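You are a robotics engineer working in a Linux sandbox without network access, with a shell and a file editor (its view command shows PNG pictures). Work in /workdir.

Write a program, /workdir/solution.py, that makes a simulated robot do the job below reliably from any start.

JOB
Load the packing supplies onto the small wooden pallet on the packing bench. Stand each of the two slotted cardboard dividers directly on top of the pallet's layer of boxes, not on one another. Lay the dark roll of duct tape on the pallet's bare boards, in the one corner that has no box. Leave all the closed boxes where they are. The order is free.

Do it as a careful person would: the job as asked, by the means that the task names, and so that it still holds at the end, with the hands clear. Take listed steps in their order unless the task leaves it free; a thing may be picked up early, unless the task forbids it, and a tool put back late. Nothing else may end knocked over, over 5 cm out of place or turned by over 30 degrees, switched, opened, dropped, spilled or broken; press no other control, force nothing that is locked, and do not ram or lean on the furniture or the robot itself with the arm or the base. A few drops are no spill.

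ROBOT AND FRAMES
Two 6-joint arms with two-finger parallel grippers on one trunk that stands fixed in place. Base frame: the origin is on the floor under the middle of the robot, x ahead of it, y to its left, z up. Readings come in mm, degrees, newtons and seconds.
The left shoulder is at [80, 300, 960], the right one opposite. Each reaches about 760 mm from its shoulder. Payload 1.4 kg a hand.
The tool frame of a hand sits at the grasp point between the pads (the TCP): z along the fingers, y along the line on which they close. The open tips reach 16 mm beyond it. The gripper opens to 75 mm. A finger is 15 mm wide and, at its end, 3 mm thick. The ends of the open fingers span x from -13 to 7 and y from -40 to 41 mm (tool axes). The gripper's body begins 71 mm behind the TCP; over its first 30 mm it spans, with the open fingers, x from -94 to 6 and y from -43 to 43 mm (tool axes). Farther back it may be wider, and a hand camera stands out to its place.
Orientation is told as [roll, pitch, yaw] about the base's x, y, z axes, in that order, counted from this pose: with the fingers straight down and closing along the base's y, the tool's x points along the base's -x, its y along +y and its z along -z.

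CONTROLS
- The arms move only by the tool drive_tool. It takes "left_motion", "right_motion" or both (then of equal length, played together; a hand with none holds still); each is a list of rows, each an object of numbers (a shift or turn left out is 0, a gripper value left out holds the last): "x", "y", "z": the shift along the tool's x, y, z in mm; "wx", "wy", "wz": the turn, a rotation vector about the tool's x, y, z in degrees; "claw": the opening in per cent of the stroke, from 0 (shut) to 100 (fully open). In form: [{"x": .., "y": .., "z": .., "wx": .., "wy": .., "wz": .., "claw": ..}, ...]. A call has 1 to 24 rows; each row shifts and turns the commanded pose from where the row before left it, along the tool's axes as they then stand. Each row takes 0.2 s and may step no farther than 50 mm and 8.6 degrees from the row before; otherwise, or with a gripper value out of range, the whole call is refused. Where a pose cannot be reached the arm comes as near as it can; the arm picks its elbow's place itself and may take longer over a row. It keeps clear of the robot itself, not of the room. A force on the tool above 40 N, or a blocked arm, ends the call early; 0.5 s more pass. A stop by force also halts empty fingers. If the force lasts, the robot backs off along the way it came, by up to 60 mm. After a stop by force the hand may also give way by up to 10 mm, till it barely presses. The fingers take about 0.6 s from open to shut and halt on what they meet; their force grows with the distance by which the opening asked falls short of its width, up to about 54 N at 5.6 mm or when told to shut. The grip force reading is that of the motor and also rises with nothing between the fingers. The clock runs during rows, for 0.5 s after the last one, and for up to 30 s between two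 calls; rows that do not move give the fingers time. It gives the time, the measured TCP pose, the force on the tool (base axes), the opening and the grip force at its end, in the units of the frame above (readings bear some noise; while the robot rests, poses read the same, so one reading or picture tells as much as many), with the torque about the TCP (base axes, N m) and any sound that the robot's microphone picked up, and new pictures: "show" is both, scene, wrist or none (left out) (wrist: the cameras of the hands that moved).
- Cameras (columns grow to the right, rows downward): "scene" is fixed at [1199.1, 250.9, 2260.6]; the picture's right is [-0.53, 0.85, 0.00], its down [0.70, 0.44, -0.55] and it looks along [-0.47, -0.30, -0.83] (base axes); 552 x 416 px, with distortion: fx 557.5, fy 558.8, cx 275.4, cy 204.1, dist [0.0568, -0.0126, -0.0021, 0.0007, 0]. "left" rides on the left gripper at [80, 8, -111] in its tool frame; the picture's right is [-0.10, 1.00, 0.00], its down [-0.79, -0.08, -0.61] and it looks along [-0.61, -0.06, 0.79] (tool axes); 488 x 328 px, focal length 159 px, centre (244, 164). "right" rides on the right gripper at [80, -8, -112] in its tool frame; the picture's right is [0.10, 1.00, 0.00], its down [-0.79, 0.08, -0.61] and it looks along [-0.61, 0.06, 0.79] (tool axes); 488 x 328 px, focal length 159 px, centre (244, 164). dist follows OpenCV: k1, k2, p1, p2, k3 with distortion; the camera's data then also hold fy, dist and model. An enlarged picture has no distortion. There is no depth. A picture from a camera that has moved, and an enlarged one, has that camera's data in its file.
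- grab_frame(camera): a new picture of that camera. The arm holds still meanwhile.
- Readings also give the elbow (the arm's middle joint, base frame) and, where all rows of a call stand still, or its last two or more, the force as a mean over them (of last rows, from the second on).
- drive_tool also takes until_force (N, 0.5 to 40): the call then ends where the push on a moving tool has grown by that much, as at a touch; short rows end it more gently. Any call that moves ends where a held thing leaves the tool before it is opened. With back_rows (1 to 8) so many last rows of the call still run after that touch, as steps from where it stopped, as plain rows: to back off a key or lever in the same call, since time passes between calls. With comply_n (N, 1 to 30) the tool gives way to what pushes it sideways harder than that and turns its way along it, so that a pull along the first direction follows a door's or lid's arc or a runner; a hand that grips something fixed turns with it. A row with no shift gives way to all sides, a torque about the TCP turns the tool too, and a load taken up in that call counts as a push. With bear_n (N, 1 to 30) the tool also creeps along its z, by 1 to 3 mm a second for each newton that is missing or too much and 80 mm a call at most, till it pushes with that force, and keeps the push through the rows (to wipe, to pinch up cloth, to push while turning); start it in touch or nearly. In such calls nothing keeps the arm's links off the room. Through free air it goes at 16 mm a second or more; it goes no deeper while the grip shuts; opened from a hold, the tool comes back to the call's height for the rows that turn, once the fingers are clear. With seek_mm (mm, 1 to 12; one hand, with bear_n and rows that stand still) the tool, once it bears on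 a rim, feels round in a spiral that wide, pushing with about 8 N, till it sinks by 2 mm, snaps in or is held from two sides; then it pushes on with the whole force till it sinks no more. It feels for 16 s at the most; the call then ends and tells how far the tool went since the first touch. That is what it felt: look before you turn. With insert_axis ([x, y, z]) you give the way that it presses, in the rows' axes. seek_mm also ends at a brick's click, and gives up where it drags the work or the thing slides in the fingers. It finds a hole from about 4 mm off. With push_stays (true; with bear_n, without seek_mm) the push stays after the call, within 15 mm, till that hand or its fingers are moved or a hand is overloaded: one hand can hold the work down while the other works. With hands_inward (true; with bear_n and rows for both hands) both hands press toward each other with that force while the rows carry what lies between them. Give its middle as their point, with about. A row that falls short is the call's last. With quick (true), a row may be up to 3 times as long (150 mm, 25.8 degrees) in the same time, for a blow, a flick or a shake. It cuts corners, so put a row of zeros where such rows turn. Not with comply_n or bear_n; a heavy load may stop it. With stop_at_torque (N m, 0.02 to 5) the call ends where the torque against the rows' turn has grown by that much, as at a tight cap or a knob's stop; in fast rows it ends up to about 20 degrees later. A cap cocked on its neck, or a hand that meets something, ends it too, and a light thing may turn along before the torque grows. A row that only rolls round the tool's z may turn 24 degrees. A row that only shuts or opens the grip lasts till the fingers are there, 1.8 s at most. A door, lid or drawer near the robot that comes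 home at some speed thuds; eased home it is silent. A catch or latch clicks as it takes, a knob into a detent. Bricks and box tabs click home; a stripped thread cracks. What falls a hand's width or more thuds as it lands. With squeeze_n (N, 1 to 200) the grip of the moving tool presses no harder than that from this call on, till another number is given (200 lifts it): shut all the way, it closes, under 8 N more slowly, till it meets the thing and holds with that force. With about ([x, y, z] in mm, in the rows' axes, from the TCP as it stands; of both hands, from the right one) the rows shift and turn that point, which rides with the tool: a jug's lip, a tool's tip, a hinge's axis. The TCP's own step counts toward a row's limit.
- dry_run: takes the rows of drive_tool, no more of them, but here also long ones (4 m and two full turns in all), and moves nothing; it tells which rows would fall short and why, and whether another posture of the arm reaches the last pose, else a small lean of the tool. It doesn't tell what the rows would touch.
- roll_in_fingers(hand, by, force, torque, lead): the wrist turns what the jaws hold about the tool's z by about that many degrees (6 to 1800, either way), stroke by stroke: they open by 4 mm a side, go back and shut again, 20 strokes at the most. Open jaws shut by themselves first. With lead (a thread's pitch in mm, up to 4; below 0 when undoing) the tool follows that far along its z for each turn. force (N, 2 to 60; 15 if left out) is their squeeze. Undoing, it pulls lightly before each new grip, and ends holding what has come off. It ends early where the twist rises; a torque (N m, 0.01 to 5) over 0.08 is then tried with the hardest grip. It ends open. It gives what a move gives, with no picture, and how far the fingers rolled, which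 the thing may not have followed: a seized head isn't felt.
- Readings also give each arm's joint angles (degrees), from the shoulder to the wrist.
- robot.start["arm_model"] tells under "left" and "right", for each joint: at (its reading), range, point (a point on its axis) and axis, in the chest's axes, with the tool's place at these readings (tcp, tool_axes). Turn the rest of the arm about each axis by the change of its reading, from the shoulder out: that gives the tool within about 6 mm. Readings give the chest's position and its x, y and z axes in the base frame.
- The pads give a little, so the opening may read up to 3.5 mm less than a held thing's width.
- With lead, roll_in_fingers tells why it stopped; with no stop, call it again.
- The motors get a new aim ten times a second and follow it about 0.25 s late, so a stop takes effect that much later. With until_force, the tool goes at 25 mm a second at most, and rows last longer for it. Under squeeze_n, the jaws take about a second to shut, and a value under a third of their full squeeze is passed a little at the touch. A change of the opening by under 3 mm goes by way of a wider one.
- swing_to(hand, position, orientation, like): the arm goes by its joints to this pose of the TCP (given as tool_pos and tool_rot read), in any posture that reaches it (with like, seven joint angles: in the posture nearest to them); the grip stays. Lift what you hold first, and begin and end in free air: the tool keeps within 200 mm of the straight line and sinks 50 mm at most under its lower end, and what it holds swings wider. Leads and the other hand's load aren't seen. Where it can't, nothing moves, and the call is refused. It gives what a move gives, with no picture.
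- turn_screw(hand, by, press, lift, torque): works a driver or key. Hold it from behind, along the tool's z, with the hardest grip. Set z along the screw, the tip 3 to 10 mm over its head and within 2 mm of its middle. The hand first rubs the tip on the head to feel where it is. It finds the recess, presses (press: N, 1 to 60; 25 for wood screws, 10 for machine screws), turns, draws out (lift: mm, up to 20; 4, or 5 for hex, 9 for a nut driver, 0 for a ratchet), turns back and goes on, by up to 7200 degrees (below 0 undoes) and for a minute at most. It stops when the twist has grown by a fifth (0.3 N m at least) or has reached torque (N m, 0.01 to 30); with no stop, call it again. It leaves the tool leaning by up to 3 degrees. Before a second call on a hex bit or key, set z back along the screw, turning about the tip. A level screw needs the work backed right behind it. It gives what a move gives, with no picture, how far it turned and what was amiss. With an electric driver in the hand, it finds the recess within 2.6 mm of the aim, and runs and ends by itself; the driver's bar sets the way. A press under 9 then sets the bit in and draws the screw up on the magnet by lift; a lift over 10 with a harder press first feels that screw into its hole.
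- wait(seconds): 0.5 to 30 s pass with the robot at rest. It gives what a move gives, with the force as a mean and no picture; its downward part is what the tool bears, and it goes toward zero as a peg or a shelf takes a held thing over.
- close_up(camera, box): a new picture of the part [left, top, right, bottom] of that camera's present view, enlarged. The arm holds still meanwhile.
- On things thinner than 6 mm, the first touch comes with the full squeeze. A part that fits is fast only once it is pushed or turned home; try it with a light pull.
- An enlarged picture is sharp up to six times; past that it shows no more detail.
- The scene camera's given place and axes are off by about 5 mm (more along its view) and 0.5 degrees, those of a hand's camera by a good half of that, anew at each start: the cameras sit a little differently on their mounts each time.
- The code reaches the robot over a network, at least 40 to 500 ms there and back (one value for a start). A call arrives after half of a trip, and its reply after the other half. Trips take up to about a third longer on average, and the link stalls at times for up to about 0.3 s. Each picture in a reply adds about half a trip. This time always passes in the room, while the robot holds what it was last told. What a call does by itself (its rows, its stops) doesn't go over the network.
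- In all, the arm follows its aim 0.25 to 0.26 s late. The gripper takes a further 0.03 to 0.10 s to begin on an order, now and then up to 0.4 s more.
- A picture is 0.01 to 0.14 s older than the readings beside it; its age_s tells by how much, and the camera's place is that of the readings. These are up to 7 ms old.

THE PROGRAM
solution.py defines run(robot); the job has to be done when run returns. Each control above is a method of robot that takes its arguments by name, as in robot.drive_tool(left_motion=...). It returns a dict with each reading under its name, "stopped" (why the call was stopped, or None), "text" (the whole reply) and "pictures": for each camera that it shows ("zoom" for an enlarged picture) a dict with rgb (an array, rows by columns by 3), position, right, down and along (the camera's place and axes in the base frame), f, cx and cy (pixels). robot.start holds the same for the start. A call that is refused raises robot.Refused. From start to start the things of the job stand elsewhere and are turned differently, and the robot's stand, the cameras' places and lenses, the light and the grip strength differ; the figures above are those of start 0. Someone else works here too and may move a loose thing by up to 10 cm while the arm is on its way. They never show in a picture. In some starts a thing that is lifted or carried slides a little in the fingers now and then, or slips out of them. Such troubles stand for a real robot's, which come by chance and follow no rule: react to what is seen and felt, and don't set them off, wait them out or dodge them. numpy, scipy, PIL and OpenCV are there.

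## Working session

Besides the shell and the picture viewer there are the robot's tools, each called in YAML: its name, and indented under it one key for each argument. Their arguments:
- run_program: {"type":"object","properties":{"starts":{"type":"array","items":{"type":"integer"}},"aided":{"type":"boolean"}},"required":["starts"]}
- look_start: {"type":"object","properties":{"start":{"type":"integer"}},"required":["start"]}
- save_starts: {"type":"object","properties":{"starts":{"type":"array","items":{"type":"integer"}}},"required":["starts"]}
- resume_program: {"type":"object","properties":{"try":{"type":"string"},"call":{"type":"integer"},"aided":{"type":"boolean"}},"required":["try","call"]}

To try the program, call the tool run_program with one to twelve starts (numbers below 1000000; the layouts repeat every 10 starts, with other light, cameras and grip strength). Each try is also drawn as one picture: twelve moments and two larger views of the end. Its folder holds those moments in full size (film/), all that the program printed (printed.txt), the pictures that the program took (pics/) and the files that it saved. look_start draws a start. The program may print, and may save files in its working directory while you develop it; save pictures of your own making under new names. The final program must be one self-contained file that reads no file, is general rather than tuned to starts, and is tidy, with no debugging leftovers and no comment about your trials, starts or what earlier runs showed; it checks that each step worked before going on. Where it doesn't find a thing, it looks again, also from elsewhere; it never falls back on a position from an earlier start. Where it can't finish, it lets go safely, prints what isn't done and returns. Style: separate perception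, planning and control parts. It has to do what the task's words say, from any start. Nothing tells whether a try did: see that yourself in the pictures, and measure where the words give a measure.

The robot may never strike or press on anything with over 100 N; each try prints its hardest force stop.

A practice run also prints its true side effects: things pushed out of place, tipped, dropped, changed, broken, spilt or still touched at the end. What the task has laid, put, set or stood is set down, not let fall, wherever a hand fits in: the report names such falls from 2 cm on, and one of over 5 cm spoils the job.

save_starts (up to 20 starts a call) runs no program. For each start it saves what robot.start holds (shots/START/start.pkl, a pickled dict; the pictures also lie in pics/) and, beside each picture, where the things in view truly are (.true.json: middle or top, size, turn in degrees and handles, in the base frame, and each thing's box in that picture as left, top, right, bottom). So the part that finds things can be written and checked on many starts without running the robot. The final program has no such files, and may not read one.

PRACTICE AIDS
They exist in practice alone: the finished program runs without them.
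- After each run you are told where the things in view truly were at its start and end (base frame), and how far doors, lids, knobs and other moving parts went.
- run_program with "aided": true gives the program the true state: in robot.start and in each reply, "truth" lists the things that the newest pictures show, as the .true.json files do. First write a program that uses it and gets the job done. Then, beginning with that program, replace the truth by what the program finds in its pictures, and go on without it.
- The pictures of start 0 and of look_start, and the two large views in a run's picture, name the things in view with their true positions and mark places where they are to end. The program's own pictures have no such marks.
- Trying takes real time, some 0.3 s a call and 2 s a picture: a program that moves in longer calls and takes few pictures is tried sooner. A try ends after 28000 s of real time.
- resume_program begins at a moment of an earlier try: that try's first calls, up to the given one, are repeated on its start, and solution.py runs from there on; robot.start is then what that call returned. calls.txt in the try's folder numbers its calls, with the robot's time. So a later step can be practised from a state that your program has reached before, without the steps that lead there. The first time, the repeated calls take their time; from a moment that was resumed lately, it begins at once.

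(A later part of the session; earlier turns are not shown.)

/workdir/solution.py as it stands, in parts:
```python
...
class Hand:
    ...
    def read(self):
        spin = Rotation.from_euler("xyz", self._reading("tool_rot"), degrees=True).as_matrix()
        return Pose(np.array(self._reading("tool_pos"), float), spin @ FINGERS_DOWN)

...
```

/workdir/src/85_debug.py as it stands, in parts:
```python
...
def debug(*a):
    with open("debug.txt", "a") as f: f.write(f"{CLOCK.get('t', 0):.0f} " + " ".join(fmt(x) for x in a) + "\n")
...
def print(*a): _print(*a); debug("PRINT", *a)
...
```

```bash
cd /workdir && sed -n 1270,1660p solution.py
```

```text
FINE_JOINTS = [0, 3, 4, 5]                              # shoulder and elbow stick and jump; these don't


def miss(tool, aim):
    """How far a tool is off its aim. Along and between the fingers it counts half, and a few degrees don't."""
    return np.linalg.norm(aim.local(tool.p) * [1, 0.5, 0.5]) + 2 * max(tool.angle_to(aim) - 3, 0)


class Setback(Exception):
    """A step didn't work as meant; the job looks again and goes on from what it sees."""


@contextmanager
def noting_setbacks():
    try:
        yield
    except Setback as setback:
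        print(f"Setback: {setback}.")


class Link:
    """Calls the robot's controls and keeps the newest readings."""

    def __init__(self, robot):
        self.robot, self.readings = robot, dict(robot.start)

    def call(self, control, **arguments):
        try:
            reply = getattr(self.robot, control)(**arguments)
        except self.robot.Refused as refusal:
            raise Setback(f"{control} was refused: {refusal}") from None
        self.readings.update(reply)
        return reply


class Hand:
    """One arm with its gripper. Poses given to it and told by it are true ones, as far as the cameras have shown."""

    def __init__(self, link, side):
        self.link, self.side = link, side
        self.nominal = Arm(link.robot.start, side)  # the arm as the readings tell it
        self.arm = Arm(link.robot.start, side)      # the arm with its joints' offsets
        self.command = self.joints                  # the soft joints trail this
        self.sag = np.zeros(6)                      # by this much apart from friction

    def _reading(self, name):
        return self.link.readings[f"{self.side}_{name}"]

    @property
    def read(self):
        spin = Rotation.from_euler("xyz", self._reading("tool_rot"), degrees=True).as_matrix()
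        return Pose(np.array(self._reading("tool_pos"), float), spin @ FINGERS_DOWN)

    @property
    def joints(self):
        return self.nominal.joints(self.read)

    @property
    def pose(self):
        return self.arm.pose(self.joints)

    @property
    def opening(self):
        return self._reading("opening")

    def holds(self, widths):
        """Whether the fingers squeeze something this wide; if they have gone slack, they are shut again first."""
        for _ in range(3):
            if self._reading("finger_force") > 25:
                break
            self.set_opening(0)
        return widths[0] < self.opening < widths[1]

    def body(self):
        return self.arm.body(self.joints, self.opening)

    def fingers(self):
        """The parts of the hand that its own camera has in view."""
        balls = self.arm.hand_balls(self.opening)[:-2]
        return Balls(self.pose(balls[:, :3]), balls[:, 3])

    def doubt(self):
        """Twists about the tool's place that the joints' doubt amounts to."""
        return self.arm.twists(self.joints) * JOINT_DOUBT[:, None]

    def learn(self, twist, other_doubt):
        """Takes the joints' share of a seen error into their offsets. False if it is too large to be theirs."""
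        shares = np.linalg.lstsq(np.vstack([self.doubt(), other_doubt]).T, twist, rcond=None)[0]
        if np.linalg.norm(shares) > 4.5:
            return False
        self.arm.zero = self.arm.zero - JOINT_DOUBT * shares[:6]
        return True

    def _drive(self, rows):
        stopped = self.link.call("drive_tool", **{f"{self.side}_motion": rows})["stopped"]
        if stopped:
            self.command = self.joints
            raise Setback(f"the {self.side} hand was stopped: {stopped}")

    def _steer(self, command, step):
        """Takes the command evenly to these joint angles, by rows of up to `step` mm."""
        postures = self.nominal.sweep(self.command, command, step, 1.5 + step / 5)
        poses = [self.nominal.pose(joints) for joints in postures]
        rows = [dict(zip(("x", "y", "z", "wx", "wy", "wz"), map(float, (*a.local(b.p), *turn_vector(a.R.T @ b.R)))))
                for a, b in zip(poses, poses[1:])]
        self.command = command
        for first in range(0, len(rows), 24):
            self._drive(rows[first:first + 24])

    def _move_joints(self, wanted, step):
        """One move toward joint angles, with the command as far beyond them as the joints will trail."""
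        before = self.joints
        self.sag = np.clip(self.sag, self.command - before - FRICTION, self.command - before + FRICTION)
        self.sag = np.clip(self.sag, -MOST_SAG, MOST_SAG)
        lead = self.sag + np.clip(2 * (wanted - before), -FRICTION, FRICTION)
        self._steer(np.clip(wanted + lead, self.arm.low + 1, self.arm.high - 1), step)
        if (np.abs(self.command - self.joints) > MOST_SAG + 3).any():
            self.command = self.joints + self.sag  # the robot has given up a command that it couldn't follow
            raise Setback(f"the {self.side} hand fell short of its way")
        moved = self.joints - before
        felt = self.command - self.joints - FRICTION * np.sign(moved)
        self.sag = np.where(np.abs(moved) > 1.0, (self.sag + felt) / 2, self.sag)

    def _nudge(self, pose, step, within):
        """One move toward a pose; the fine joints alone make it if they can come near enough."""
        trimmed, weight = self.joints, np.array([0.7, 0.7, 0.7, 1, 1, 1])
        error = self.pose.twist_to(pose, self.pose.p) * weight
        effects = self.arm.twists(trimmed)[FINE_JOINTS] * weight
        trimmed[FINE_JOINTS] += np.linalg.lstsq(effects.T, error, rcond=None)[0]
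        self._move_joints(trimmed if miss(self.arm.pose(trimmed), pose) < within else self.arm.joints(pose), step)

    def travel(self, way):
        """Passes through postures without fine correction."""
        for joints in way[1:]:
            self._move_joints(joints, 27.0)

    def reach(self, pose, within, stride=25.0):
        """Goes straight to a pose in strides, correcting after each, and as near as it can."""
        start = self.pose
        twist = start.twist_to(pose, start.p)
        count = int(max(np.linalg.norm(twist[3:]), 3 * np.linalg.norm(twist[:3])) / stride) + 1
        for share in np.arange(1, count) / count:
            self._nudge(start.turned(share * twist[:3], start.p).shifted(share * twist[3:]), stride / 2.5, 2.0)
        for _ in range(6):
            if miss(self.pose, pose) < within:
                return
            self._nudge(pose, stride / 2.5, min(0.8 * within, 3.0))

    def press_down(self, depth, step=3.0):
        """Lowers the tool by up to `depth`, till it no longer follows the command."""
        start, lead, heights = self.pose, self.command - self.joints, [self.pose.p[2]]
        for drop in np.arange(step, depth + step, step):
            self._steer(self.arm.joints(start.shifted(-drop * Z)) + lead, step)
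            heights.append(self.pose.p[2])
            if len(heights) > 4 and heights[-5] - heights[-1] < step:
                break

    def set_opening(self, opening):
        self._drive([{"claw": float(np.clip(100 * opening / STROKE, 0, 100))}])


# ======================================================================================
# The job
# ======================================================================================

UNKNOWN_BENCH = block(ORIGIN, [340, -1500, 0], [1500, 1500, 1190])  # kept clear of until the pallet is found
MOST_TRIES = 6


class Job:
    def __init__(self, robot):
        link = Link(robot)
        self.hands = [Hand(link, side) for side in ("right", "left")]
        self.eyes = Eyes(link, self.hands)
        self.things = [Thing(DIVIDER_SHAPE), Thing(DIVIDER_SHAPE), Thing(TAPE_SHAPE)]
        self.pallet = self.planner = None

    def space(self, hand, hold=None):
        solids = self.planner.solids(hand, hold and hold.thing) if self.planner else [UNKNOWN_BENCH]
        load = (hold.envelope(), self.planner.hazard) if hold else ()
        return Space(hand.arm, solids, hand.opening, *load)

    def go(self, hand, goal, hold=None, planned=None):
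        """Takes a hand, perhaps with a thing in it, to a pose: by the stops of a planned way if that is still clear."""
        space, start, end = self.space(hand, hold), hand.joints, hand.arm.joints(goal)
        way = planned and [start, *planned[1:-1], end]
        if not (way and space.passable(way)):
            way = space.route(start, end)
        if way is None:
            raise Setback(f"no clear way for the {hand.side} hand")
        hand.travel(way)

    def park(self, hand, swing=50.0):
        """Takes an empty hand up and aside, out of the scene camera's way."""
        heading = swing * np.sign(hand.arm.base[1])
        goal = Pose(hand.arm.base + turn(heading * Z) @ [310, 0, 280], tool_axes(heading, 72))
        if miss(hand.pose, goal) > 30:
            self.go(hand, goal)

    def look_from(self, hand, target, reach=290, pitch=60):
        heading = bearing(target - hand.arm.base)
        self.go(hand, Pose(hand.arm.base + turn(heading * Z) @ [reach, 0, 320], tool_axes(heading, pitch)))

    def pallet_searches(self):
        """What each search for the pallet finds: with the arms parked in several ways, then from each hand."""
        for swing in (50.0, 75.0, 25.0):
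            for hand in self.hands:
                self.park(hand, swing)
            yield self.eyes.find_pallet()
        for hand in self.hands:
            self.look_from(hand, hand.arm.base + X, 260)
            yield self.eyes.find_pallet(hand)
            self.park(hand)

    def find_pallet(self):
        """Finds the pallet, and has both hands look at it to learn where they are."""
        self.pallet = next(filter(None, self.pallet_searches()), None)
        if self.pallet is None:
            raise Setback("the pallet is not to be seen")
        self.planner = Planner(self.hands, self.pallet, self.things)
        for hand, doubt in zip(self.hands, (10.0, 4.0)):
            for reach in (290, 260):
                self.look_from(hand, self.pallet.pose.p, reach)
                if self.eyes.tie(hand, self.pallet, doubt):
                    break
            self.park(hand)

    def survey(self):
        """Finds all things anew; for one that doesn't show, it moves the arms and then looks from the hands."""
        for thing in self.things:
            thing.seen = False
        for swing in (50.0, 75.0):
            for hand in self.hands:
                self.park(hand, swing)
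            self.eyes.survey(self.pallet, self.things)
            if all(thing.seen for thing in self.things):
                break
        for hand in self.hands:
            for missing in (thing for thing in self.things if not thing.seen):
                self.look_from(hand, missing.pose.p if missing.pose else hand.arm.base + X)
                self.eyes.survey(self.pallet, self.things, hand)
            self.park(hand)
        for thing in self.things:
            thing.pose = thing.pose if thing.seen else None
        self.planner.note_supplies()

    def close_in(self, thing, hand, stage):
        """Brings a hand to a stage of a grip, and has its camera confirm that it is there."""
        for _ in range(3):
            hand.reach(thing.pose @ stage.pose, stage.within, stage.stride)
            if not self.eyes.follow(hand, thing, self.pallet.boxes()):
                raise Setback(f"the {thing.name} is not where it was")
            if miss(hand.pose, thing.pose @ stage.pose) < 1.3 * stage.within:
                return
        if miss(hand.pose, thing.pose @ stage.pose) > 2.5 * stage.within:
            raise Setback(f"the {hand.side} hand doesn't get to the {thing.name}")

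    def approach(self, thing):
        """Plans a move and looks at the thing from the hand that is to make it; then plans by that nearer view."""
        hands = self.hands
        for _ in range(2):
            move = self.planner.plan(thing, hands)
            if move is None:
                raise Setback(f"no hand can take the {thing.name} to its place")
            hands = [move.hand]
            move.hand.set_opening(move.grip.opening)
            self.go(move.hand, thing.pose @ move.grip.stages[0].pose)
            self.close_in(thing, move.hand, move.grip.stages[0])
        return move

    def pick(self, thing, hand, grip):
        """Closes in on a thing stage by stage and grips it; backs out again if that fails."""
        passed = [hand.pose]
        try:
            for stage in grip.stages[1:]:
                self.close_in(thing, hand, stage)
                passed.append(hand.pose)
            hold = Hold(hand, thing, grip, hand.pose.inverse() @ thing.pose)
            hand.set_opening(0)
            if not hand.holds(grip.widths):
                raise Setback(f"the fingers missed the {thing.name}")
            return hold
        except Setback:
            hand.set_opening(grip.opening)
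            for pose in reversed(passed):
                hand.reach(pose, 10.0)
            raise

    def cover(self, thing):
        """What may hide a thing from the scene camera, apart from the arms."""
        return self.pallet.boxes() + solids_of(self.things, thing)

    def check(self, hold):
        """Makes sure that a thing is still held, and notes how it lies in the fingers now."""
        hand, thing = hold.hand, hold.thing
        if not hand.holds(hold.grip.widths):
            raise Setback(f"the {thing.name} slipped out")
        held = self.eyes.in_fingers(hand, thing.shape, hold.held, self.cover(thing))
        if held is None:
            raise Setback(f"the {thing.name} doesn't show in the fingers")
        hold.held = held

    def set_down(self, hold, place, planned):
        """Carries a held thing over its place and lowers it under the cameras' eyes."""
        hand, thing, swing, sightings = hold.hand, hold.thing, hold.swing, 0
        self.go(hand, hold.arrival(place), hold, planned)
        for height in (HOVER[thing.name] - 10, HOVER[thing.name] / 2, 8.0):
            self.check(hold)
            if hold.swing > swing + 10:
                raise Setback(f"the {thing.name} has swung down in the fingers")
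            sightings += self.eyes.locate_load(hand, thing.shape, hold.held, self.cover(thing), 1 / (sightings + 1))
            hand.reach(hold.over(place, height), 2.5, 15.0)
        hand.press_down(hand.pose.p[2] - hold.over(place).p[2] + 16)

    def let_go(self, hold):
        """Opens the fingers and draws them out the way that they came in; farther from a thing that leans on them."""
        hand, grip, start = hold.hand, hold.grip, hold.hand.pose
        rest = start @ hold.over(ORIGIN).inverse()
        hold.thing.pose = Pose.upright(rest.p, rest.yaw)
        hand.set_opening(min(grip.opening, 50.0))
        for stage in grip.stages[-2:0:-1]:
            back = hold.thing.pose.R @ (stage.pose.p - grip.pose.p)
            hand.reach(start.shifted(back + unit(back) * hold.swing), 8.0, 30.0)

    def deliver(self, hold, place):
        """Lifts a gripped thing and sets it down: at its place, else at another, else straight below the hand."""
        hand, thing = hold.hand, hold.thing
        lifted = thing.pose @ hold.grip.then
        planned = self.space(hand, hold).route(hand.arm.joints(lifted), hand.arm.joints(hold.arrival(place)))
        for attempt, places in enumerate(self.planner.choices(hold, place)):
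            with noting_setbacks():
                if attempt == 0:
                    hand.reach(lifted, 8.0, 15.0)
                self.check(hold)
                place = self.planner.place_for(hold, places)
                if place:
                    self.set_down(hold, place, planned if attempt == 0 else None)
                    return
            if not hand.holds(hold.grip.widths):
                return
        hand.press_down(350.0, 8.0)

    def bring(self, thing):
        thing.tries += 1
        move = self.approach(thing)
        hold = self.pick(thing, move.hand, move.grip)
        try:
            if move.place:
                self.deliver(hold, move.place)
            else:
                move.hand.reach(thing.pose @ move.grip.then, 4.0, 10.0)
        finally:
            self.let_go(hold)

    def next_thing(self):
        """A thing that is still to be moved and bears no other: dividers first, unless they keep failing."""
        waiting = [thing for thing in self.things
                   if thing.seen and thing.tries < MOST_TRIES and not self.pallet.holds(thing)
                   and not any(thing.bears(other) for other in self.things)]
        return min(waiting, key=lambda thing: (thing.tries // 3, thing.shape is TAPE_SHAPE), default=None)

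    def load_pallet(self):
        """Looks, brings one thing and looks again, until a look shows nothing more to do."""
        for _ in range(len(self.things) * MOST_TRIES + 3):
            with noting_setbacks():
                self.survey()
                thing = self.next_thing()
                if thing is None:
                    return
                self.bring(thing)

    def report(self):
        undone = [thing for thing in self.things if not (self.pallet and self.pallet.holds(thing))]
        for thing in undone:
            print(f"Not done: {thing.name}", "not in its place." if thing.seen else "not seen at the last look.")
        if not undone:
            print("Done: both dividers stand on the boxes and the tape lies in the free corner.")

    def work(self):
        for _ in range(2):
            with noting_setbacks():
                self.find_pallet()
            if self.pallet:
                self.load_pallet()
                break
        self.report()


def run(robot):
    Job(robot).work()
```

```bash
cd /workdir && cp -r src old/src_026 && grep -n -B2 -A2 "debug" src/[0-7]*.py | head -120
```

```text
src/30_world.py-138-            guesses = [fit.pose @ Pose.upright([*(step * BOX_PITCH), 0]) for step in product((-1, 0, 1), repeat=2)]
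src/30_world.py-139-            shape, fit = self._layer_near(guesses, freedom(4, 6, 0.5, 0))
src/30_world.py:140:        debug("layer", shape.free, fit)
src/30_world.py-141-        if not fit.good():
src/30_world.py-142-            return None
--
src/30_world.py-164-        view = camera.close_up(guess(shape.points), margin)
src/30_world.py-165-        fit = Fitter(shape, guess, [view], twists, [*solids, *self._arms(camera)], pivot).best()
src/30_world.py:166:        debug_fit("measure", shape, guess, fit, view)
src/30_world.py-167-        return fit
src/30_world.py-168-
--
src/30_world.py-173-        fits = [Fitter(shape, pose, [view], freedom(5, 3, yaw, 0), [*solids, *self._arms(camera)]).best()
src/30_world.py-174-                for _, pose in sorted(found, key=lambda pair: -pair[0])[:6]]
src/30_world.py:175:        debug("rough", shape.name, fits)
src/30_world.py-176-        fits = [self._measure(camera, shape, fit.pose, freedom(4, 6, yaw, 1.5), solids)
src/30_world.py-177-                for fit in sorted(fits, key=lambda fit: -fit.support)[:3] if fit.good(0.35)]
--
src/30_world.py-207-        camera = self.on[hand]
src/30_world.py-208-        fit = Fitter(shape, guess, [camera.whole], twists, [*solids, *self._arms(camera)], hand.pose.p).best()
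src/30_world.py:209:        debug_fit("sight", shape, guess, fit, camera.whole, hand)
src/30_world.py-210-        return fit
src/30_world.py-211-
--
src/60_control.py-95-        """Takes the joints' share of a seen error into their offsets. False if it is too large to be theirs."""
src/60_control.py-96-        shares = np.linalg.lstsq(np.vstack([self.doubt(), other_doubt]).T, twist, rcond=None)[0]
src/60_control.py:97:        debug("learn", self.side, twist, np.linalg.norm(shares), (self.nominal.zero - self.arm.zero + JOINT_DOUBT * shares[:6]) * self.arm.sign)
src/60_control.py-98-        if np.linalg.norm(shares) > 4.5:
src/60_control.py-99-            return False
--
src/70_job.py-25-        way = planned and [start, *planned[1:-1], end]
src/70_job.py-26-        if not (way and space.passable(way)):
src/70_job.py:27:            debug("new way", bool(planned))
src/70_job.py-28-            way = space.route(start, end)
src/70_job.py-29-        if way is None:
src/70_job.py-30-            raise Setback(f"no clear way for the {hand.side} hand")
src/70_job.py:31:        debug("route", hand.side, [hand.arm.pose(r).p.round() for r in way[1:]])
src/70_job.py-32-        hand.travel(way)
src/70_job.py-33-
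--
src/70_job.py-60-            raise Setback("the pallet is not to be seen")
src/70_job.py-61-        self.planner = Planner(self.hands, self.pallet, self.things)
src/70_job.py:62:        debug("pallet", self.pallet.pose.p, self.pallet.pose.yaw, self.pallet.shape.free)
src/70_job.py-63-        for hand, doubt in zip(self.hands, (10.0, 4.0)):
src/70_job.py-64-            for reach in (290, 260):
--
src/70_job.py-67-                    break
src/70_job.py-68-            self.park(hand)
src/70_job.py:69:            debug("pallet", self.pallet.pose.p, self.pallet.pose.yaw, self.pallet.shape.free)
src/70_job.py-70-
src/70_job.py-71-    def survey(self):
--
src/70_job.py-87-            thing.pose = thing.pose if thing.seen else None
src/70_job.py-88-        self.planner.note_supplies()
src/70_job.py:89:        debug("survey", [f"{t.name} {t.seen} {t.pose.p if t.pose else None} {t.pose.yaw if t.pose else 0:.0f};" for t in self.things])
src/70_job.py-90-
src/70_job.py-91-    def close_in(self, thing, hand, stage):
--
src/70_job.py-107-            if move is None:
src/70_job.py-108-                raise Setback(f"no hand can take the {thing.name} to its place")
src/70_job.py:109:            debug("plan", thing.name, thing.pose.p, move.hand.side, move.grip.pose.p, "pitch", move.grip.pitch, move.place and move.place.p, move.place and move.place.yaw)
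src/70_job.py-110-            hands = [move.hand]
src/70_job.py-111-            move.hand.set_opening(move.grip.opening)
--
src/70_job.py-121-                self.close_in(thing, hand, stage)
src/70_job.py-122-                passed.append(hand.pose)
src/70_job.py:123:            debug_grip(self, hand, thing, grip)
src/70_job.py-124-            hold = Hold(hand, thing, grip, hand.pose.inverse() @ thing.pose)
src/70_job.py-125-            hand.set_opening(0)
src/70_job.py:126:            debug("grip", hand.opening, hand._reading("finger_force"))
src/70_job.py-127-            if not hand.holds(grip.widths):
src/70_job.py-128-                raise Setback(f"the fingers missed the {thing.name}")
--
src/70_job.py-147-            raise Setback(f"the {thing.name} doesn't show in the fingers")
src/70_job.py-148-        hold.held = held
src/70_job.py:149:        debug("held", hold.hand.opening, hold.pose.tilt, hold.held.inverse().p, "pitch", 180 - hold.held.inverse().tilt, "swing", hold.swing)
src/70_job.py-150-
src/70_job.py-151-    def set_down(self, hold, place, planned):
--
src/70_job.py-158-                raise Setback(f"the {thing.name} has swung down in the fingers")
src/70_job.py-159-            sightings += self.eyes.locate_load(hand, thing.shape, hold.held, self.cover(thing), 1 / (sightings + 1))
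src/70_job.py:160:            debug("hover", hold.pose.p - place.p, hold.pose.tilt)
src/70_job.py-161-            hand.reach(hold.over(place, height), 2.5, 15.0)
src/70_job.py-162-        hand.press_down(hand.pose.p[2] - hold.over(place).p[2] + 16)
src/70_job.py:163:        debug("down", hold.pose.p - place.p)
src/70_job.py:164:        debug_truth(self, thing, hand)
src/70_job.py-165-
src/70_job.py-166-    def let_go(self, hold):
--
src/70_job.py-188-                    self.set_down(hold, place, planned if attempt == 0 else None)
src/70_job.py-189-                    return
src/70_job.py:190:            debug_truth(self, thing, hand)
src/70_job.py-191-            if not hand.holds(hold.grip.widths):
src/70_job.py-192-                return
```

```bash
cd /workdir && python3 - <<'E'
import ast,re,collections
src=open('solution.py').read()
t=ast.parse(src)
names=collections.Counter(re.findall(r"[A-Za-z_][A-Za-z_0-9]*",src))
defs=set()
for n in ast.walk(t):
    if isinstance(n,(ast.FunctionDef,ast.ClassDef)): defs.add(n.name)
    elif isinstance(n,ast.Name) and isinstance(n.ctx,ast.Store): defs.add(n.id)
    elif isinstance(n,ast.Attribute) and isinstance(n.ctx,ast.Store): defs.add(n.attr)
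    elif isinstance(n,ast.arg): defs.add(n.arg)
    elif isinstance(n,ast.alias): defs.add(n.asname or n.name)
print([d for d in defs if names[d]<2])
# unused locals/args per function
for f in ast.walk(t):
    if isinstance(f,ast.FunctionDef):
        st={n.id for n in ast.walk(f) if isinstance(n,ast.Name) and isinstance(n.ctx,ast.Store)}|{a.arg for a in f.args.args}
        ld={n.id for n in ast.walk(f) if isinstance(n,ast.Name) and isinstance(n.ctx,ast.Load)}
        u=st-ld-{'_','self'}
        if u: print(f.name,u)
E
```

```text
['run', '__matmul__', '__call__']
seen_from {'eye'}
```

```bash
cd /workdir && cat > dev/final.sh <<'E'
cd /workdir
(cat src/[0-7]*.py | grep -v '^ *debug[a-z_]*('; printf '\n\n'; cat src/90_run.py; echo) | python3 -c "
import sys,re
s=sys.stdin.read().rstrip('\n')+'\n'
s=re.sub(r'( +)fit = (.*)\n +return fit\n', r'\1return \2\n', s)
sys.stdout.write(s)" > solution.py
python3 -m py_compile solution.py
grep -n "debug\|open(" solution.py; awk 'length>120{print FILENAME": "FNR": "length}' solution.py; wc -l solution.py
E
cp solution.py /tmp/before.py && sh dev/final.sh && diff /tmp/before.py solution.py; md5sum solution.py
```

```text
1657 solution.py
698,699c698
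<         fit = Fitter(shape, guess, [view], twists, [*solids, *self._arms(camera)], pivot).best()
<         return fit
---
>         return Fitter(shape, guess, [view], twists, [*solids, *self._arms(camera)], pivot).best()
739,740c738
<         fit = Fitter(shape, guess, [camera.whole], twists, [*solids, *self._arms(camera)], hand.pose.p).best()
<         return fit
---
>         return Fitter(shape, guess, [camera.whole], twists, [*solids, *self._arms(camera)], hand.pose.p).best()
3403bf4bbccd46f72da311151ebb1fc5  solution.py
```

run_program:
  starts: [110,111,112,113,114,115,116,117,118,119]
  aided: false

```text
start 110: the program ran to its end; ended at 306 s after 214 calls; force stops 0; side effects: none; picture: runs/027_start110/film.png
truly, at the start (base frame, mm): small cardboard divider middle [520.0, 180.0, 1085.0], turned -90.0 degrees; pallet stack top [610.0, -300.0, 1070.0], turned -90.0 degrees; small cardboard divider middle [520.0, 179.0, 935.0], turned -90.0 degrees; duct tape middle [730.0, 151.0, 994.0], turned -3.0 degrees; free pallet corner top [475.0, -100.0, 960.0], turned -90.0 degrees; cardboard box middle [476.0, -498.0, 1015.0], turned -90.0 degrees; cardboard box middle [476.0, -300.0, 1015.0], turned -90.0 degrees; cardboard box middle [610.0, -498.0, 1015.0], turned -90.0 degrees; cardboard box middle [610.0, -300.0, 1015.0], turned -91.0 degrees; small wooden pallet middle [610.0, -300.0, 910.0], turned -90.0 degrees
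truly, at the end (base frame, mm): small cardboard divider middle [616.0, -437.0, 1145.0], turned -90.0 degrees; small cardboard divider middle [674.0, -190.0, 1145.0], turned -75.0 degrees; duct tape middle [484.0, -100.0, 984.0], turned -31.0 degrees; free pallet corner top [475.0, -100.0, 960.0], turned -90.0 degrees; cardboard box middle [476.0, -498.0, 1015.0], turned -90.0 degrees; cardboard box middle [476.0, -300.0, 1015.0], turned -90.0 degrees; cardboard box middle [610.0, -498.0, 1015.0], turned -90.0 degrees
Done: both dividers stand on the boxes and the tape lies in the free corner.

start 111: the program ran to its end; ended at 332 s after 229 calls; force stops 0; side effects: none; picture: runs/027_start111/film.png
truly, at the start (base frame, mm): small cardboard divider middle [520.0, 230.0, 1085.0], turned -90.0 degrees; pallet stack top [610.0, -250.0, 1070.0], turned -90.0 degrees; small cardboard divider middle [520.0, 229.0, 935.0], turned -90.0 degrees; duct tape middle [729.0, 265.0, 994.0], turned -75.0 degrees; free pallet corner top [475.0, -50.0, 960.0], turned -90.0 degrees; cardboard box middle [476.0, -448.0, 1015.0], turned -90.0 degrees; cardboard box middle [476.0, -250.0, 1015.0], turned -90.0 degrees; cardboard box middle [610.0, -448.0, 1015.0], turned -90.0 degrees; cardboard box middle [610.0, -250.0, 1015.0], turned -91.0 degrees; small wooden pallet middle [610.0, -250.0, 910.0], turned -90.0 degrees; cardboard box middle [730.0, 230.0, 915.0], turned -90.0 degrees
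truly, at the end (base frame, mm): small cardboard divider middle [618.0, -391.0, 1145.0], turned -91.0 degrees; small cardboard divider middle [676.0, -137.0, 1145.0], turned -74.0 degrees; duct tape middle [478.0, -49.0, 984.0], turned -111.0 degrees; free pallet corner top [475.0, -50.0, 960.0], turned -90.0 degrees; cardboard box middle [476.0, -448.0, 1015.0], turned -90.0 degrees; cardboard box middle [476.0, -250.0, 1015.0], turned -90.0 degrees; cardboard box middle [610.0, -448.0, 1015.0], turned -90.0 degrees
truly, parts that move: right case flap turns from 0 (shut) to 165 (open) degrees: 125 at the start, 125 to 125 on the way, 125 at the end
Done: both dividers stand on the boxes and the tape lies in the free corner.

start 112: the program ran to its end; ended at 318 s after 231 calls; force stops 0; side effects: none; picture: runs/027_start112/film.png
truly, at the start (base frame, mm): small cardboard divider middle [520.0, 230.0, 1085.0], turned -90.0 degrees; pallet stack top [610.0, -250.0, 1070.0], turned -90.0 degrees; small cardboard divider middle [520.0, 229.0, 935.0], turned -90.0 degrees; duct tape middle [743.0, 231.0, 994.0], turned 18.0 degrees; free pallet corner top [475.0, -50.0, 960.0], turned -90.0 degrees; cardboard box middle [476.0, -448.0, 1015.0], turned -90.0 degrees; cardboard box middle [476.0, -250.0, 1015.0], turned -90.0 degrees; cardboard box middle [610.0, -448.0, 1015.0], turned -90.0 degrees; cardboard box middle [610.0, -250.0, 1015.0], turned -91.0 degrees; small wooden pallet middle [610.0, -250.0, 910.0], turned -90.0 degrees; cardboard box middle [730.0, 230.0, 915.0], turned -90.0 degrees
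truly, at the end (base frame, mm): small cardboard divider middle [613.0, -389.0, 1145.0], turned -90.0 degrees; pallet stack top [610.0, -250.0, 1070.0], turned -90.0 degrees; small cardboard divider middle [654.0, -57.0, 1145.0], turned -134.0 degrees; duct tape middle [479.0, -47.0, 984.0], turned -18.0 degrees; free pallet corner top [475.0, -50.0, 960.0], turned -90.0 degrees; cardboard box middle [476.0, -448.0, 1015.0], turned -90.0 degrees; cardboard box middle [476.0, -250.0, 1015.0], turned -90.0 degrees; cardboard box middle [610.0, -448.0, 1015.0], turned -90.0 degrees
truly, parts that move: right case flap turns from 0 (shut) to 165 (open) degrees: 125 at the start, 125 to 125 on the way, 125 at the end
Setback: the divider is not where it was.
Done: both dividers stand on the boxes and the tape lies in the free corner.

start 113: the program ran to its end; ended at 308 s after 217 calls; force stops 0; side effects: none; picture: runs/027_start113/film.png
truly, at the start (base frame, mm): small cardboard divider middle [520.0, 230.0, 1085.0], turned -90.0 degrees; pallet stack top [610.0, -250.0, 1070.0], turned -90.0 degrees; small cardboard divider middle [520.0, 229.0, 935.0], turned -90.0 degrees; duct tape middle [732.0, 255.0, 994.0], turned -14.0 degrees; free pallet corner top [475.0, -50.0, 960.0], turned -90.0 degrees; cardboard box middle [476.0, -448.0, 1015.0], turned -90.0 degrees; cardboard box middle [476.0, -250.0, 1015.0], turned -90.0 degrees; cardboard box middle [610.0, -448.0, 1015.0], turned -90.0 degrees; cardboard box middle [610.0, -250.0, 1015.0], turned -91.0 degrees; small wooden pallet middle [610.0, -250.0, 910.0], turned -90.0 degrees; cardboard box middle [730.0, 230.0, 915.0], turned -90.0 degrees
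truly, at the end (base frame, mm): small cardboard divider middle [617.0, -388.0, 1145.0], turned -90.0 degrees; small cardboard divider middle [678.0, -136.0, 1145.0], turned -74.0 degrees; duct tape middle [478.0, -46.0, 984.0], turned -49.0 degrees; free pallet corner top [475.0, -50.0, 960.0], turned -90.0 degrees; cardboard box middle [476.0, -448.0, 1015.0], turned -90.0 degrees; cardboard box middle [476.0, -250.0, 1015.0], turned -90.0 degrees; cardboard box middle [610.0, -448.0, 1015.0], turned -90.0 degrees
truly, parts that move: right case flap turns from 0 (shut) to 165 (open) degrees: 125 at the start, 125 to 125 on the way, 125 at the end
Done: both dividers stand on the boxes and the tape lies in the free corner.

start 114: the program ran to its end; ended at 390 s after 228 calls; force stops 0; side effects: none; picture: runs/027_start114/film.png
truly, at the start (base frame, mm): small cardboard divider middle [470.0, 180.0, 1085.0], turned -90.0 degrees; pallet stack top [560.0, -300.0, 1070.0], turned -90.0 degrees; small cardboard divider middle [470.0, 179.0, 935.0], turned -90.0 degrees; duct tape middle [684.0, 214.0, 994.0], turned 73.0 degrees; free pallet corner top [425.0, -100.0, 960.0], turned -90.0 degrees; cardboard box middle [426.0, -498.0, 1015.0], turned -90.0 degrees; cardboard box middle [426.0, -300.0, 1015.0], turned -90.0 degrees; cardboard box middle [560.0, -498.0, 1015.0], turned -90.0 degrees; cardboard box middle [560.0, -300.0, 1015.0], turned -91.0 degrees; small wooden pallet middle [560.0, -300.0, 910.0], turned -90.0 degrees; cardboard box middle [680.0, 180.0, 915.0], turned -90.0 degrees
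truly, at the end (base frame, mm): small cardboard divider middle [564.0, -440.0, 1145.0], turned -90.0 degrees; pallet stack top [560.0, -300.0, 1070.0], turned -90.0 degrees; small cardboard divider middle [625.0, -187.0, 1145.0], turned -73.0 degrees; duct tape middle [430.0, -102.0, 984.0], turned 36.0 degrees; free pallet corner top [425.0, -100.0, 960.0], turned -90.0 degrees; cardboard box middle [426.0, -498.0, 1015.0], turned -90.0 degrees; cardboard box middle [426.0, -300.0, 1015.0], turned -90.0 degrees; cardboard box middle [560.0, -498.0, 1015.0], turned -90.0 degrees
truly, parts that move: right case flap turns from 0 (shut) to 165 (open) degrees: 125 at the start, 125 to 125 on the way, 125 at the end
Done: both dividers stand on the boxes and the tape lies in the free corner.

start 115: the program ran to its end; ended at 346 s after 271 calls; force stops 0; side effects: none; picture: runs/027_start115/film.png
truly, at the start (base frame, mm): small cardboard divider middle [570.0, 180.0, 1085.0], turned -90.0 degrees; pallet stack top [660.0, -300.0, 1070.0], turned -90.0 degrees; small cardboard divider middle [570.0, 179.0, 935.0], turned -90.0 degrees; duct tape middle [776.0, 200.0, 994.0], turned -90.0 degrees; free pallet corner top [525.0, -100.0, 960.0], turned -90.0 degrees; cardboard box middle [526.0, -300.0, 1015.0], turned -90.0 degrees; cardboard box middle [526.0, -498.0, 1015.0], turned -90.0 degrees; small wooden pallet middle [660.0, -300.0, 910.0], turned -90.0 degrees; cardboard box middle [660.0, -300.0, 1015.0], turned -91.0 degrees; cardboard box middle [780.0, 180.0, 915.0], turned -90.0 degrees; cardboard box middle [660.0, -498.0, 1015.0], turned -90.0 degrees; cardboard box middle [660.0, -102.0, 1015.0], turned -90.0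 degrees
truly, at the end (base frame, mm): small cardboard divider middle [666.0, -435.0, 1145.0], turned -89.0 degrees; small cardboard divider middle [721.0, -179.0, 1145.0], turned -75.0 degrees; duct tape middle [525.0, -99.0, 984.0], turned -115.0 degrees; free pallet corner top [525.0, -100.0, 960.0], turned -90.0 degrees; cardboard box middle [526.0, -498.0, 1015.0], turned -90.0 degrees; cardboard box middle [526.0, -300.0, 1015.0], turned -90.0 degrees
truly, parts that move: right case flap turns from 0 (shut) to 165 (open) degrees: 125 at the start, 125 to 125 on the way, 125 at the end
Done: both dividers stand on the boxes and the tape lies in the free corner.

start 116: the program ran to its end; ended at 354 s after 221 calls; force stops 0; side effects: none; picture: runs/027_start116/film.png
truly, at the start (base frame, mm): small cardboard divider middle [520.0, 230.0, 1085.0], turned -90.0 degrees; pallet stack top [610.0, -250.0, 1070.0], turned -90.0 degrees; small cardboard divider middle [520.0, 229.0, 935.0], turned -90.0 degrees; duct tape middle [722.0, 276.0, 994.0], turned -94.0 degrees; free pallet corner top [475.0, -50.0, 960.0], turned -90.0 degrees; cardboard box middle [476.0, -448.0, 1015.0], turned -90.0 degrees; cardboard box middle [476.0, -250.0, 1015.0], turned -90.0 degrees; cardboard box middle [610.0, -448.0, 1015.0], turned -90.0 degrees; cardboard box middle [610.0, -250.0, 1015.0], turned -91.0 degrees; small wooden pallet middle [610.0, -250.0, 910.0], turned -90.0 degrees; cardboard box middle [730.0, 230.0, 915.0], turned -90.0 degrees
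truly, at the end (base frame, mm): small cardboard divider middle [614.0, -385.0, 1145.0], turned -89.0 degrees; small cardboard divider middle [671.0, -130.0, 1145.0], turned -76.0 degrees; duct tape middle [480.0, -47.0, 984.0], turned -132.0 degrees; free pallet corner top [475.0, -50.0, 960.0], turned -90.0 degrees; cardboard box middle [476.0, -448.0, 1015.0], turned -90.0 degrees; cardboard box middle [476.0, -250.0, 1015.0], turned -90.0 degrees; cardboard box middle [610.0, -448.0, 1015.0], turned -90.0 degrees
truly, parts that move: right case flap turns from 0 (shut) to 165 (open) degrees: 125 at the start, 125 to 125 on the way, 125 at the end
Done: both dividers stand on the boxes and the tape lies in the free corner.

start 117: the program ran to its end; ended at 520 s after 346 calls; force stops 0; side effects: tape roll was dropped, not set down; picture: runs/027_start117/film.png
truly, at the start (base frame, mm): small cardboard divider middle [520.0, 230.0, 1085.0], turned -90.0 degrees; pallet stack top [610.0, -250.0, 1070.0], turned -90.0 degrees; small cardboard divider middle [520.0, 229.0, 935.0], turned -90.0 degrees; duct tape middle [716.0, 182.0, 994.0], turned -91.0 degrees; free pallet corner top [475.0, -50.0, 960.0], turned -90.0 degrees; cardboard box middle [476.0, -448.0, 1015.0], turned -90.0 degrees; cardboard box middle [476.0, -250.0, 1015.0], turned -90.0 degrees; cardboard box middle [610.0, -448.0, 1015.0], turned -90.0 degrees; cardboard box middle [610.0, -250.0, 1015.0], turned -91.0 degrees; small wooden pallet middle [610.0, -250.0, 910.0], turned -90.0 degrees; cardboard box middle [730.0, 230.0, 915.0], turned -90.0 degrees
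truly, at the end (base frame, mm): small cardboard divider middle [616.0, -388.0, 1145.0], turned -90.0 degrees; small cardboard divider middle [655.0, -101.0, 1145.0], turned -90.0 degrees; duct tape middle [610.0, 224.0, 884.0], turned -126.0 degrees; cardboard box middle [476.0, -448.0, 1015.0], turned -90.0 degrees; cardboard box middle [476.0, -250.0, 1015.0], turned -90.0 degrees; cardboard box middle [610.0, -448.0, 1015.0], turned -90.0 degrees
Setback: the left hand was stopped: stopped in row 2 (left hand): the held thing left the tool; the commanded pose is now the measured one.
Setback: the left hand was stopped: stopped in row 7 (left hand): the held thing left the tool; the commanded pose is now the measured one.
Setback: the tape is not where it was.
Setback: the tape is not where it was.
Setback: the tape is not where it was.
Setback: the tape is not where it was.
Not done: tape not in its place.

start 118: the program ran to its end; ended at 350 s after 227 calls; force stops 0; side effects: none; picture: runs/027_start118/film.png
truly, at the start (base frame, mm): small cardboard divider middle [470.0, 180.0, 1085.0], turned -90.0 degrees; pallet stack top [560.0, -300.0, 1070.0], turned -90.0 degrees; small cardboard divider middle [470.0, 179.0, 935.0], turned -90.0 degrees; duct tape middle [682.0, 201.0, 994.0], turned -6.0 degrees; free pallet corner top [425.0, -100.0, 960.0], turned -90.0 degrees; cardboard box middle [426.0, -498.0, 1015.0], turned -90.0 degrees; cardboard box middle [426.0, -300.0, 1015.0], turned -90.0 degrees; cardboard box middle [560.0, -498.0, 1015.0], turned -90.0 degrees; cardboard box middle [560.0, -300.0, 1015.0], turned -91.0 degrees; small wooden pallet middle [560.0, -300.0, 910.0], turned -90.0 degrees; cardboard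 box middle [680.0, 180.0, 915.0], turned -90.0 degrees
truly, at the end (base frame, mm): small cardboard divider middle [559.0, -440.0, 1145.0], turned -91.0 degrees; small cardboard divider middle [622.0, -195.0, 1145.0], turned -76.0 degrees; duct tape middle [426.0, -99.0, 984.0], turned -39.0 degrees; cardboard box middle [426.0, -498.0, 1015.0], turned -90.0 degrees; cardboard box middle [426.0, -300.0, 1015.0], turned -90.0 degrees; cardboard box middle [560.0, -498.0, 1015.0], turned -90.0 degrees; cardboard box middle [560.0, -300.0, 1015.0], turned -91.0 degrees
truly, parts that move: right case flap turns from 0 (shut) to 165 (open) degrees: 125 at the start, 125 to 125 on the way, 125 at the end
Setback: the divider is not where it was.
Done: both dividers stand on the boxes and the tape lies in the free corner.

start 119: the program ran to its end; ended at 275 s after 216 calls; force stops 0; side effects: none; picture: runs/027_start119/film.png
truly, at the start (base frame, mm): small cardboard divider middle [520.0, 230.0, 1085.0], turned -90.0 degrees; pallet stack top [610.0, -250.0, 1070.0], turned -90.0 degrees; small cardboard divider middle [520.0, 229.0, 935.0], turned -90.0 degrees; duct tape middle [727.0, 205.0, 994.0], turned 93.0 degrees; free pallet corner top [475.0, -50.0, 960.0], turned -90.0 degrees; cardboard box middle [476.0, -448.0, 1015.0], turned -90.0 degrees; cardboard box middle [476.0, -250.0, 1015.0], turned -90.0 degrees; cardboard box middle [610.0, -448.0, 1015.0], turned -90.0 degrees; cardboard box middle [610.0, -250.0, 1015.0], turned -91.0 degrees; small wooden pallet middle [610.0, -250.0, 910.0], turned -90.0 degrees; cardboard box middle [730.0, 230.0, 915.0], turned -90.0 degrees
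truly, at the end (base frame, mm): small cardboard divider middle [613.0, -390.0, 1145.0], turned -91.0 degrees; small cardboard divider middle [674.0, -138.0, 1145.0], turned -75.0 degrees; duct tape middle [477.0, -48.0, 984.0], turned 63.0 degrees; free pallet corner top [475.0, -50.0, 960.0], turned -90.0 degrees; cardboard box middle [476.0, -448.0, 1015.0], turned -90.0 degrees; cardboard box middle [476.0, -250.0, 1015.0], turned -90.0 degrees; cardboard box middle [610.0, -448.0, 1015.0], turned -90.0 degrees
Done: both dividers stand on the boxes and the tape lies in the free corner.
```

```bash
cd /workdir && md5sum solution.py && ls runs/027_start117 && cat runs/027_start117/printed.txt && wc -l runs/027_start117/calls.txt && sed -n 150,346p runs/027_start117/calls.txt | cut -c1-170
```

```text
3403bf4bbccd46f72da311151ebb1fc5  solution.py
calls.txt
film
film.png
pics
printed.txt
solution.py
Setback: the left hand was stopped: stopped in row 2 (left hand): the held thing left the tool; the commanded pose is now the measured one.
Setback: the left hand was stopped: stopped in row 7 (left hand): the held thing left the tool; the commanded pose is now the measured one.
Setback: the tape is not where it was.
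Setback: the tape is not where it was.
Setback: the tape is not where it was.
Setback: the tape is not where it was.
Not done: tape not in its place.
346 runs/027_start117/calls.txt
150 206.5 s close_up
151 208.6 s drive_tool
152 211.3 s drive_tool
153 215.0 s drive_tool
154 216.1 s wait
155 216.2 s grab_frame
156 217.6 s drive_tool
157 218.6 s drive_tool
158 219.7 s wait
159 219.8 s grab_frame
160 221.5 s drive_tool
161 222.7 s drive_tool
162 223.9 s drive_tool
163 225.0 s wait
164 225.1 s grab_frame
165 226.7 s drive_tool
166 227.9 s drive_tool
167 229.0 s wait
168 229.1 s grab_frame
169 230.4 s drive_tool
170 231.9 s drive_tool
171 233.3 s drive_tool
172 234.3 s drive_tool
173 235.4 s wait
174 235.6 s grab_frame
175 237.1 s drive_tool
176 239.8 s drive_tool
177 241.0 s drive_tool
178 242.7 s drive_tool
179 244.2 s drive_tool
180 245.4 s drive_tool
181 246.6 s drive_tool
182 247.4 s drive_tool
183 248.7 s drive_tool
184 254.1 s drive_tool
185 255.9 s drive_tool
186 256.0 s grab_frame
187 256.2 s close_up
188 256.8 s close_up
189 257.5 s close_up
190 259.1 s drive_tool
191 261.9 s drive_tool
192 265.5 s drive_tool
193 266.6 s wait
194 266.7 s grab_frame
195 268.1 s drive_tool
196 268.9 s drive_tool
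197 270.1 s wait
198 270.2 s grab_frame
199 271.9 s drive_tool
200 273.1 s drive_tool
201 274.3 s drive_tool
202 275.4 s wait
203 275.5 s grab_frame
204 276.9 s drive_tool
205 277.9 s drive_tool
206 278.7 s drive_tool
207 279.8 s wait
208 279.9 s grab_frame
209 281.1 s drive_tool
210 282.5 s drive_tool
211 283.5 s drive_tool
212 284.6 s wait
213 284.8 s grab_frame
214 286.1 s drive_tool
215 287.1 s drive_tool
216 288.2 s wait
217 288.4 s grab_frame
218 289.9 s drive_tool
219 292.8 s drive_tool
220 294.1 s drive_tool
221 295.7 s drive_tool
222 296.8 s wait
223 296.9 s grab_frame
224 299.2 s drive_tool
225 300.4 s drive_tool
226 301.6 s drive_tool
227 302.9 s drive_tool
228 308.3 s drive_tool
229 309.3 s drive_tool
230 309.4 s grab_frame
231 309.6 s close_up
232 310.1 s close_up
233 310.8 s close_up
234 315.6 s close_up
235 318.0 s drive_tool
236 319.8 s drive_tool
237 319.9 s grab_frame
238 320.1 s close_up
239 324.4 s close_up
240 330.2 s drive_tool
241 331.3 s wait
242 331.4 s grab_frame
243 331.6 s close_up
244 335.4 s close_up
245 340.1 s drive_tool
246 342.0 s drive_tool
247 343.0 s drive_tool
248 344.8 s drive_tool
249 348.8 s drive_tool
250 349.9 s wait
251 350.0 s grab_frame
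252 350.6 s grab_frame
253 350.7 s close_up
254 353.8 s drive_tool
255 356.9 s drive_tool
256 357.0 s grab_frame
257 357.1 s close_up
258 357.8 s close_up
259 358.4 s close_up
260 363.3 s close_up
261 365.7 s drive_tool
262 367.6 s drive_tool
263 367.7 s grab_frame
264 367.8 s close_up
265 372.6 s close_up
266 378.6 s drive_tool
267 379.7 s wait
268 379.9 s grab_frame
269 380.0 s close_up
270 384.9 s drive_tool
271 386.8 s drive_tool
272 387.8 s drive_tool
273 389.6 s drive_tool
274 393.7 s drive_tool
275 394.8 s wait
276 394.9 s grab_frame
277 395.6 s grab_frame
278 395.8 s close_up
279 399.0 s drive_tool
280 402.2 s drive_tool
281 402.3 s grab_frame
282 402.5 s close_up
283 403.2 s close_up
284 403.8 s close_up
285 407.9 s close_up
286 410.6 s drive_tool
287 412.4 s drive_tool
288 412.5 s grab_frame
289 412.7 s close_up
290 417.3 s close_up
291 423.3 s drive_tool
292 424.4 s wait
293 424.6 s grab_frame
294 424.7 s close_up
295 429.6 s drive_tool
296 431.4 s drive_tool
297 432.5 s drive_tool
298 434.5 s drive_tool
299 438.4 s drive_tool
300 439.5 s wait
301 439.6 s grab_frame
302 440.2 s grab_frame
303 440.4 s close_up
304 443.5 s drive_tool
305 446.5 s drive_tool
306 446.6 s grab_frame
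307 446.8 s close_up
308 447.4 s close_up
309 448.0 s close_up
310 451.9 s close_up
311 454.5 s drive_tool
312 456.4 s drive_tool
313 456.5 s grab_frame
314 456.7 s close_up
315 460.7 s close_up
316 466.8 s drive_tool
317 467.9 s wait
318 468.0 s grab_frame
319 468.2 s close_up
320 473.1 s drive_tool
321 474.9 s drive_tool
322 475.9 s drive_tool
323 477.8 s drive_tool
324 481.8 s drive_tool
325 482.9 s wait
326 483.1 s grab_frame
327 483.7 s grab_frame
328 483.8 s close_up
329 487.0 s drive_tool
330 490.2 s drive_tool
331 490.3 s grab_frame
332 490.5 s close_up
333 491.2 s close_up
334 491.9 s close_up
335 496.4 s close_up
336 498.9 s drive_tool
337 500.8 s drive_tool
338 500.9 s grab_frame
339 501.1 s close_up
340 505.5 s close_up
341 511.5 s drive_tool
342 512.6 s wait
343 512.7 s grab_frame
344 512.9 s close_up
345 517.7 s drive_tool
346 519.5 s drive_tool
```

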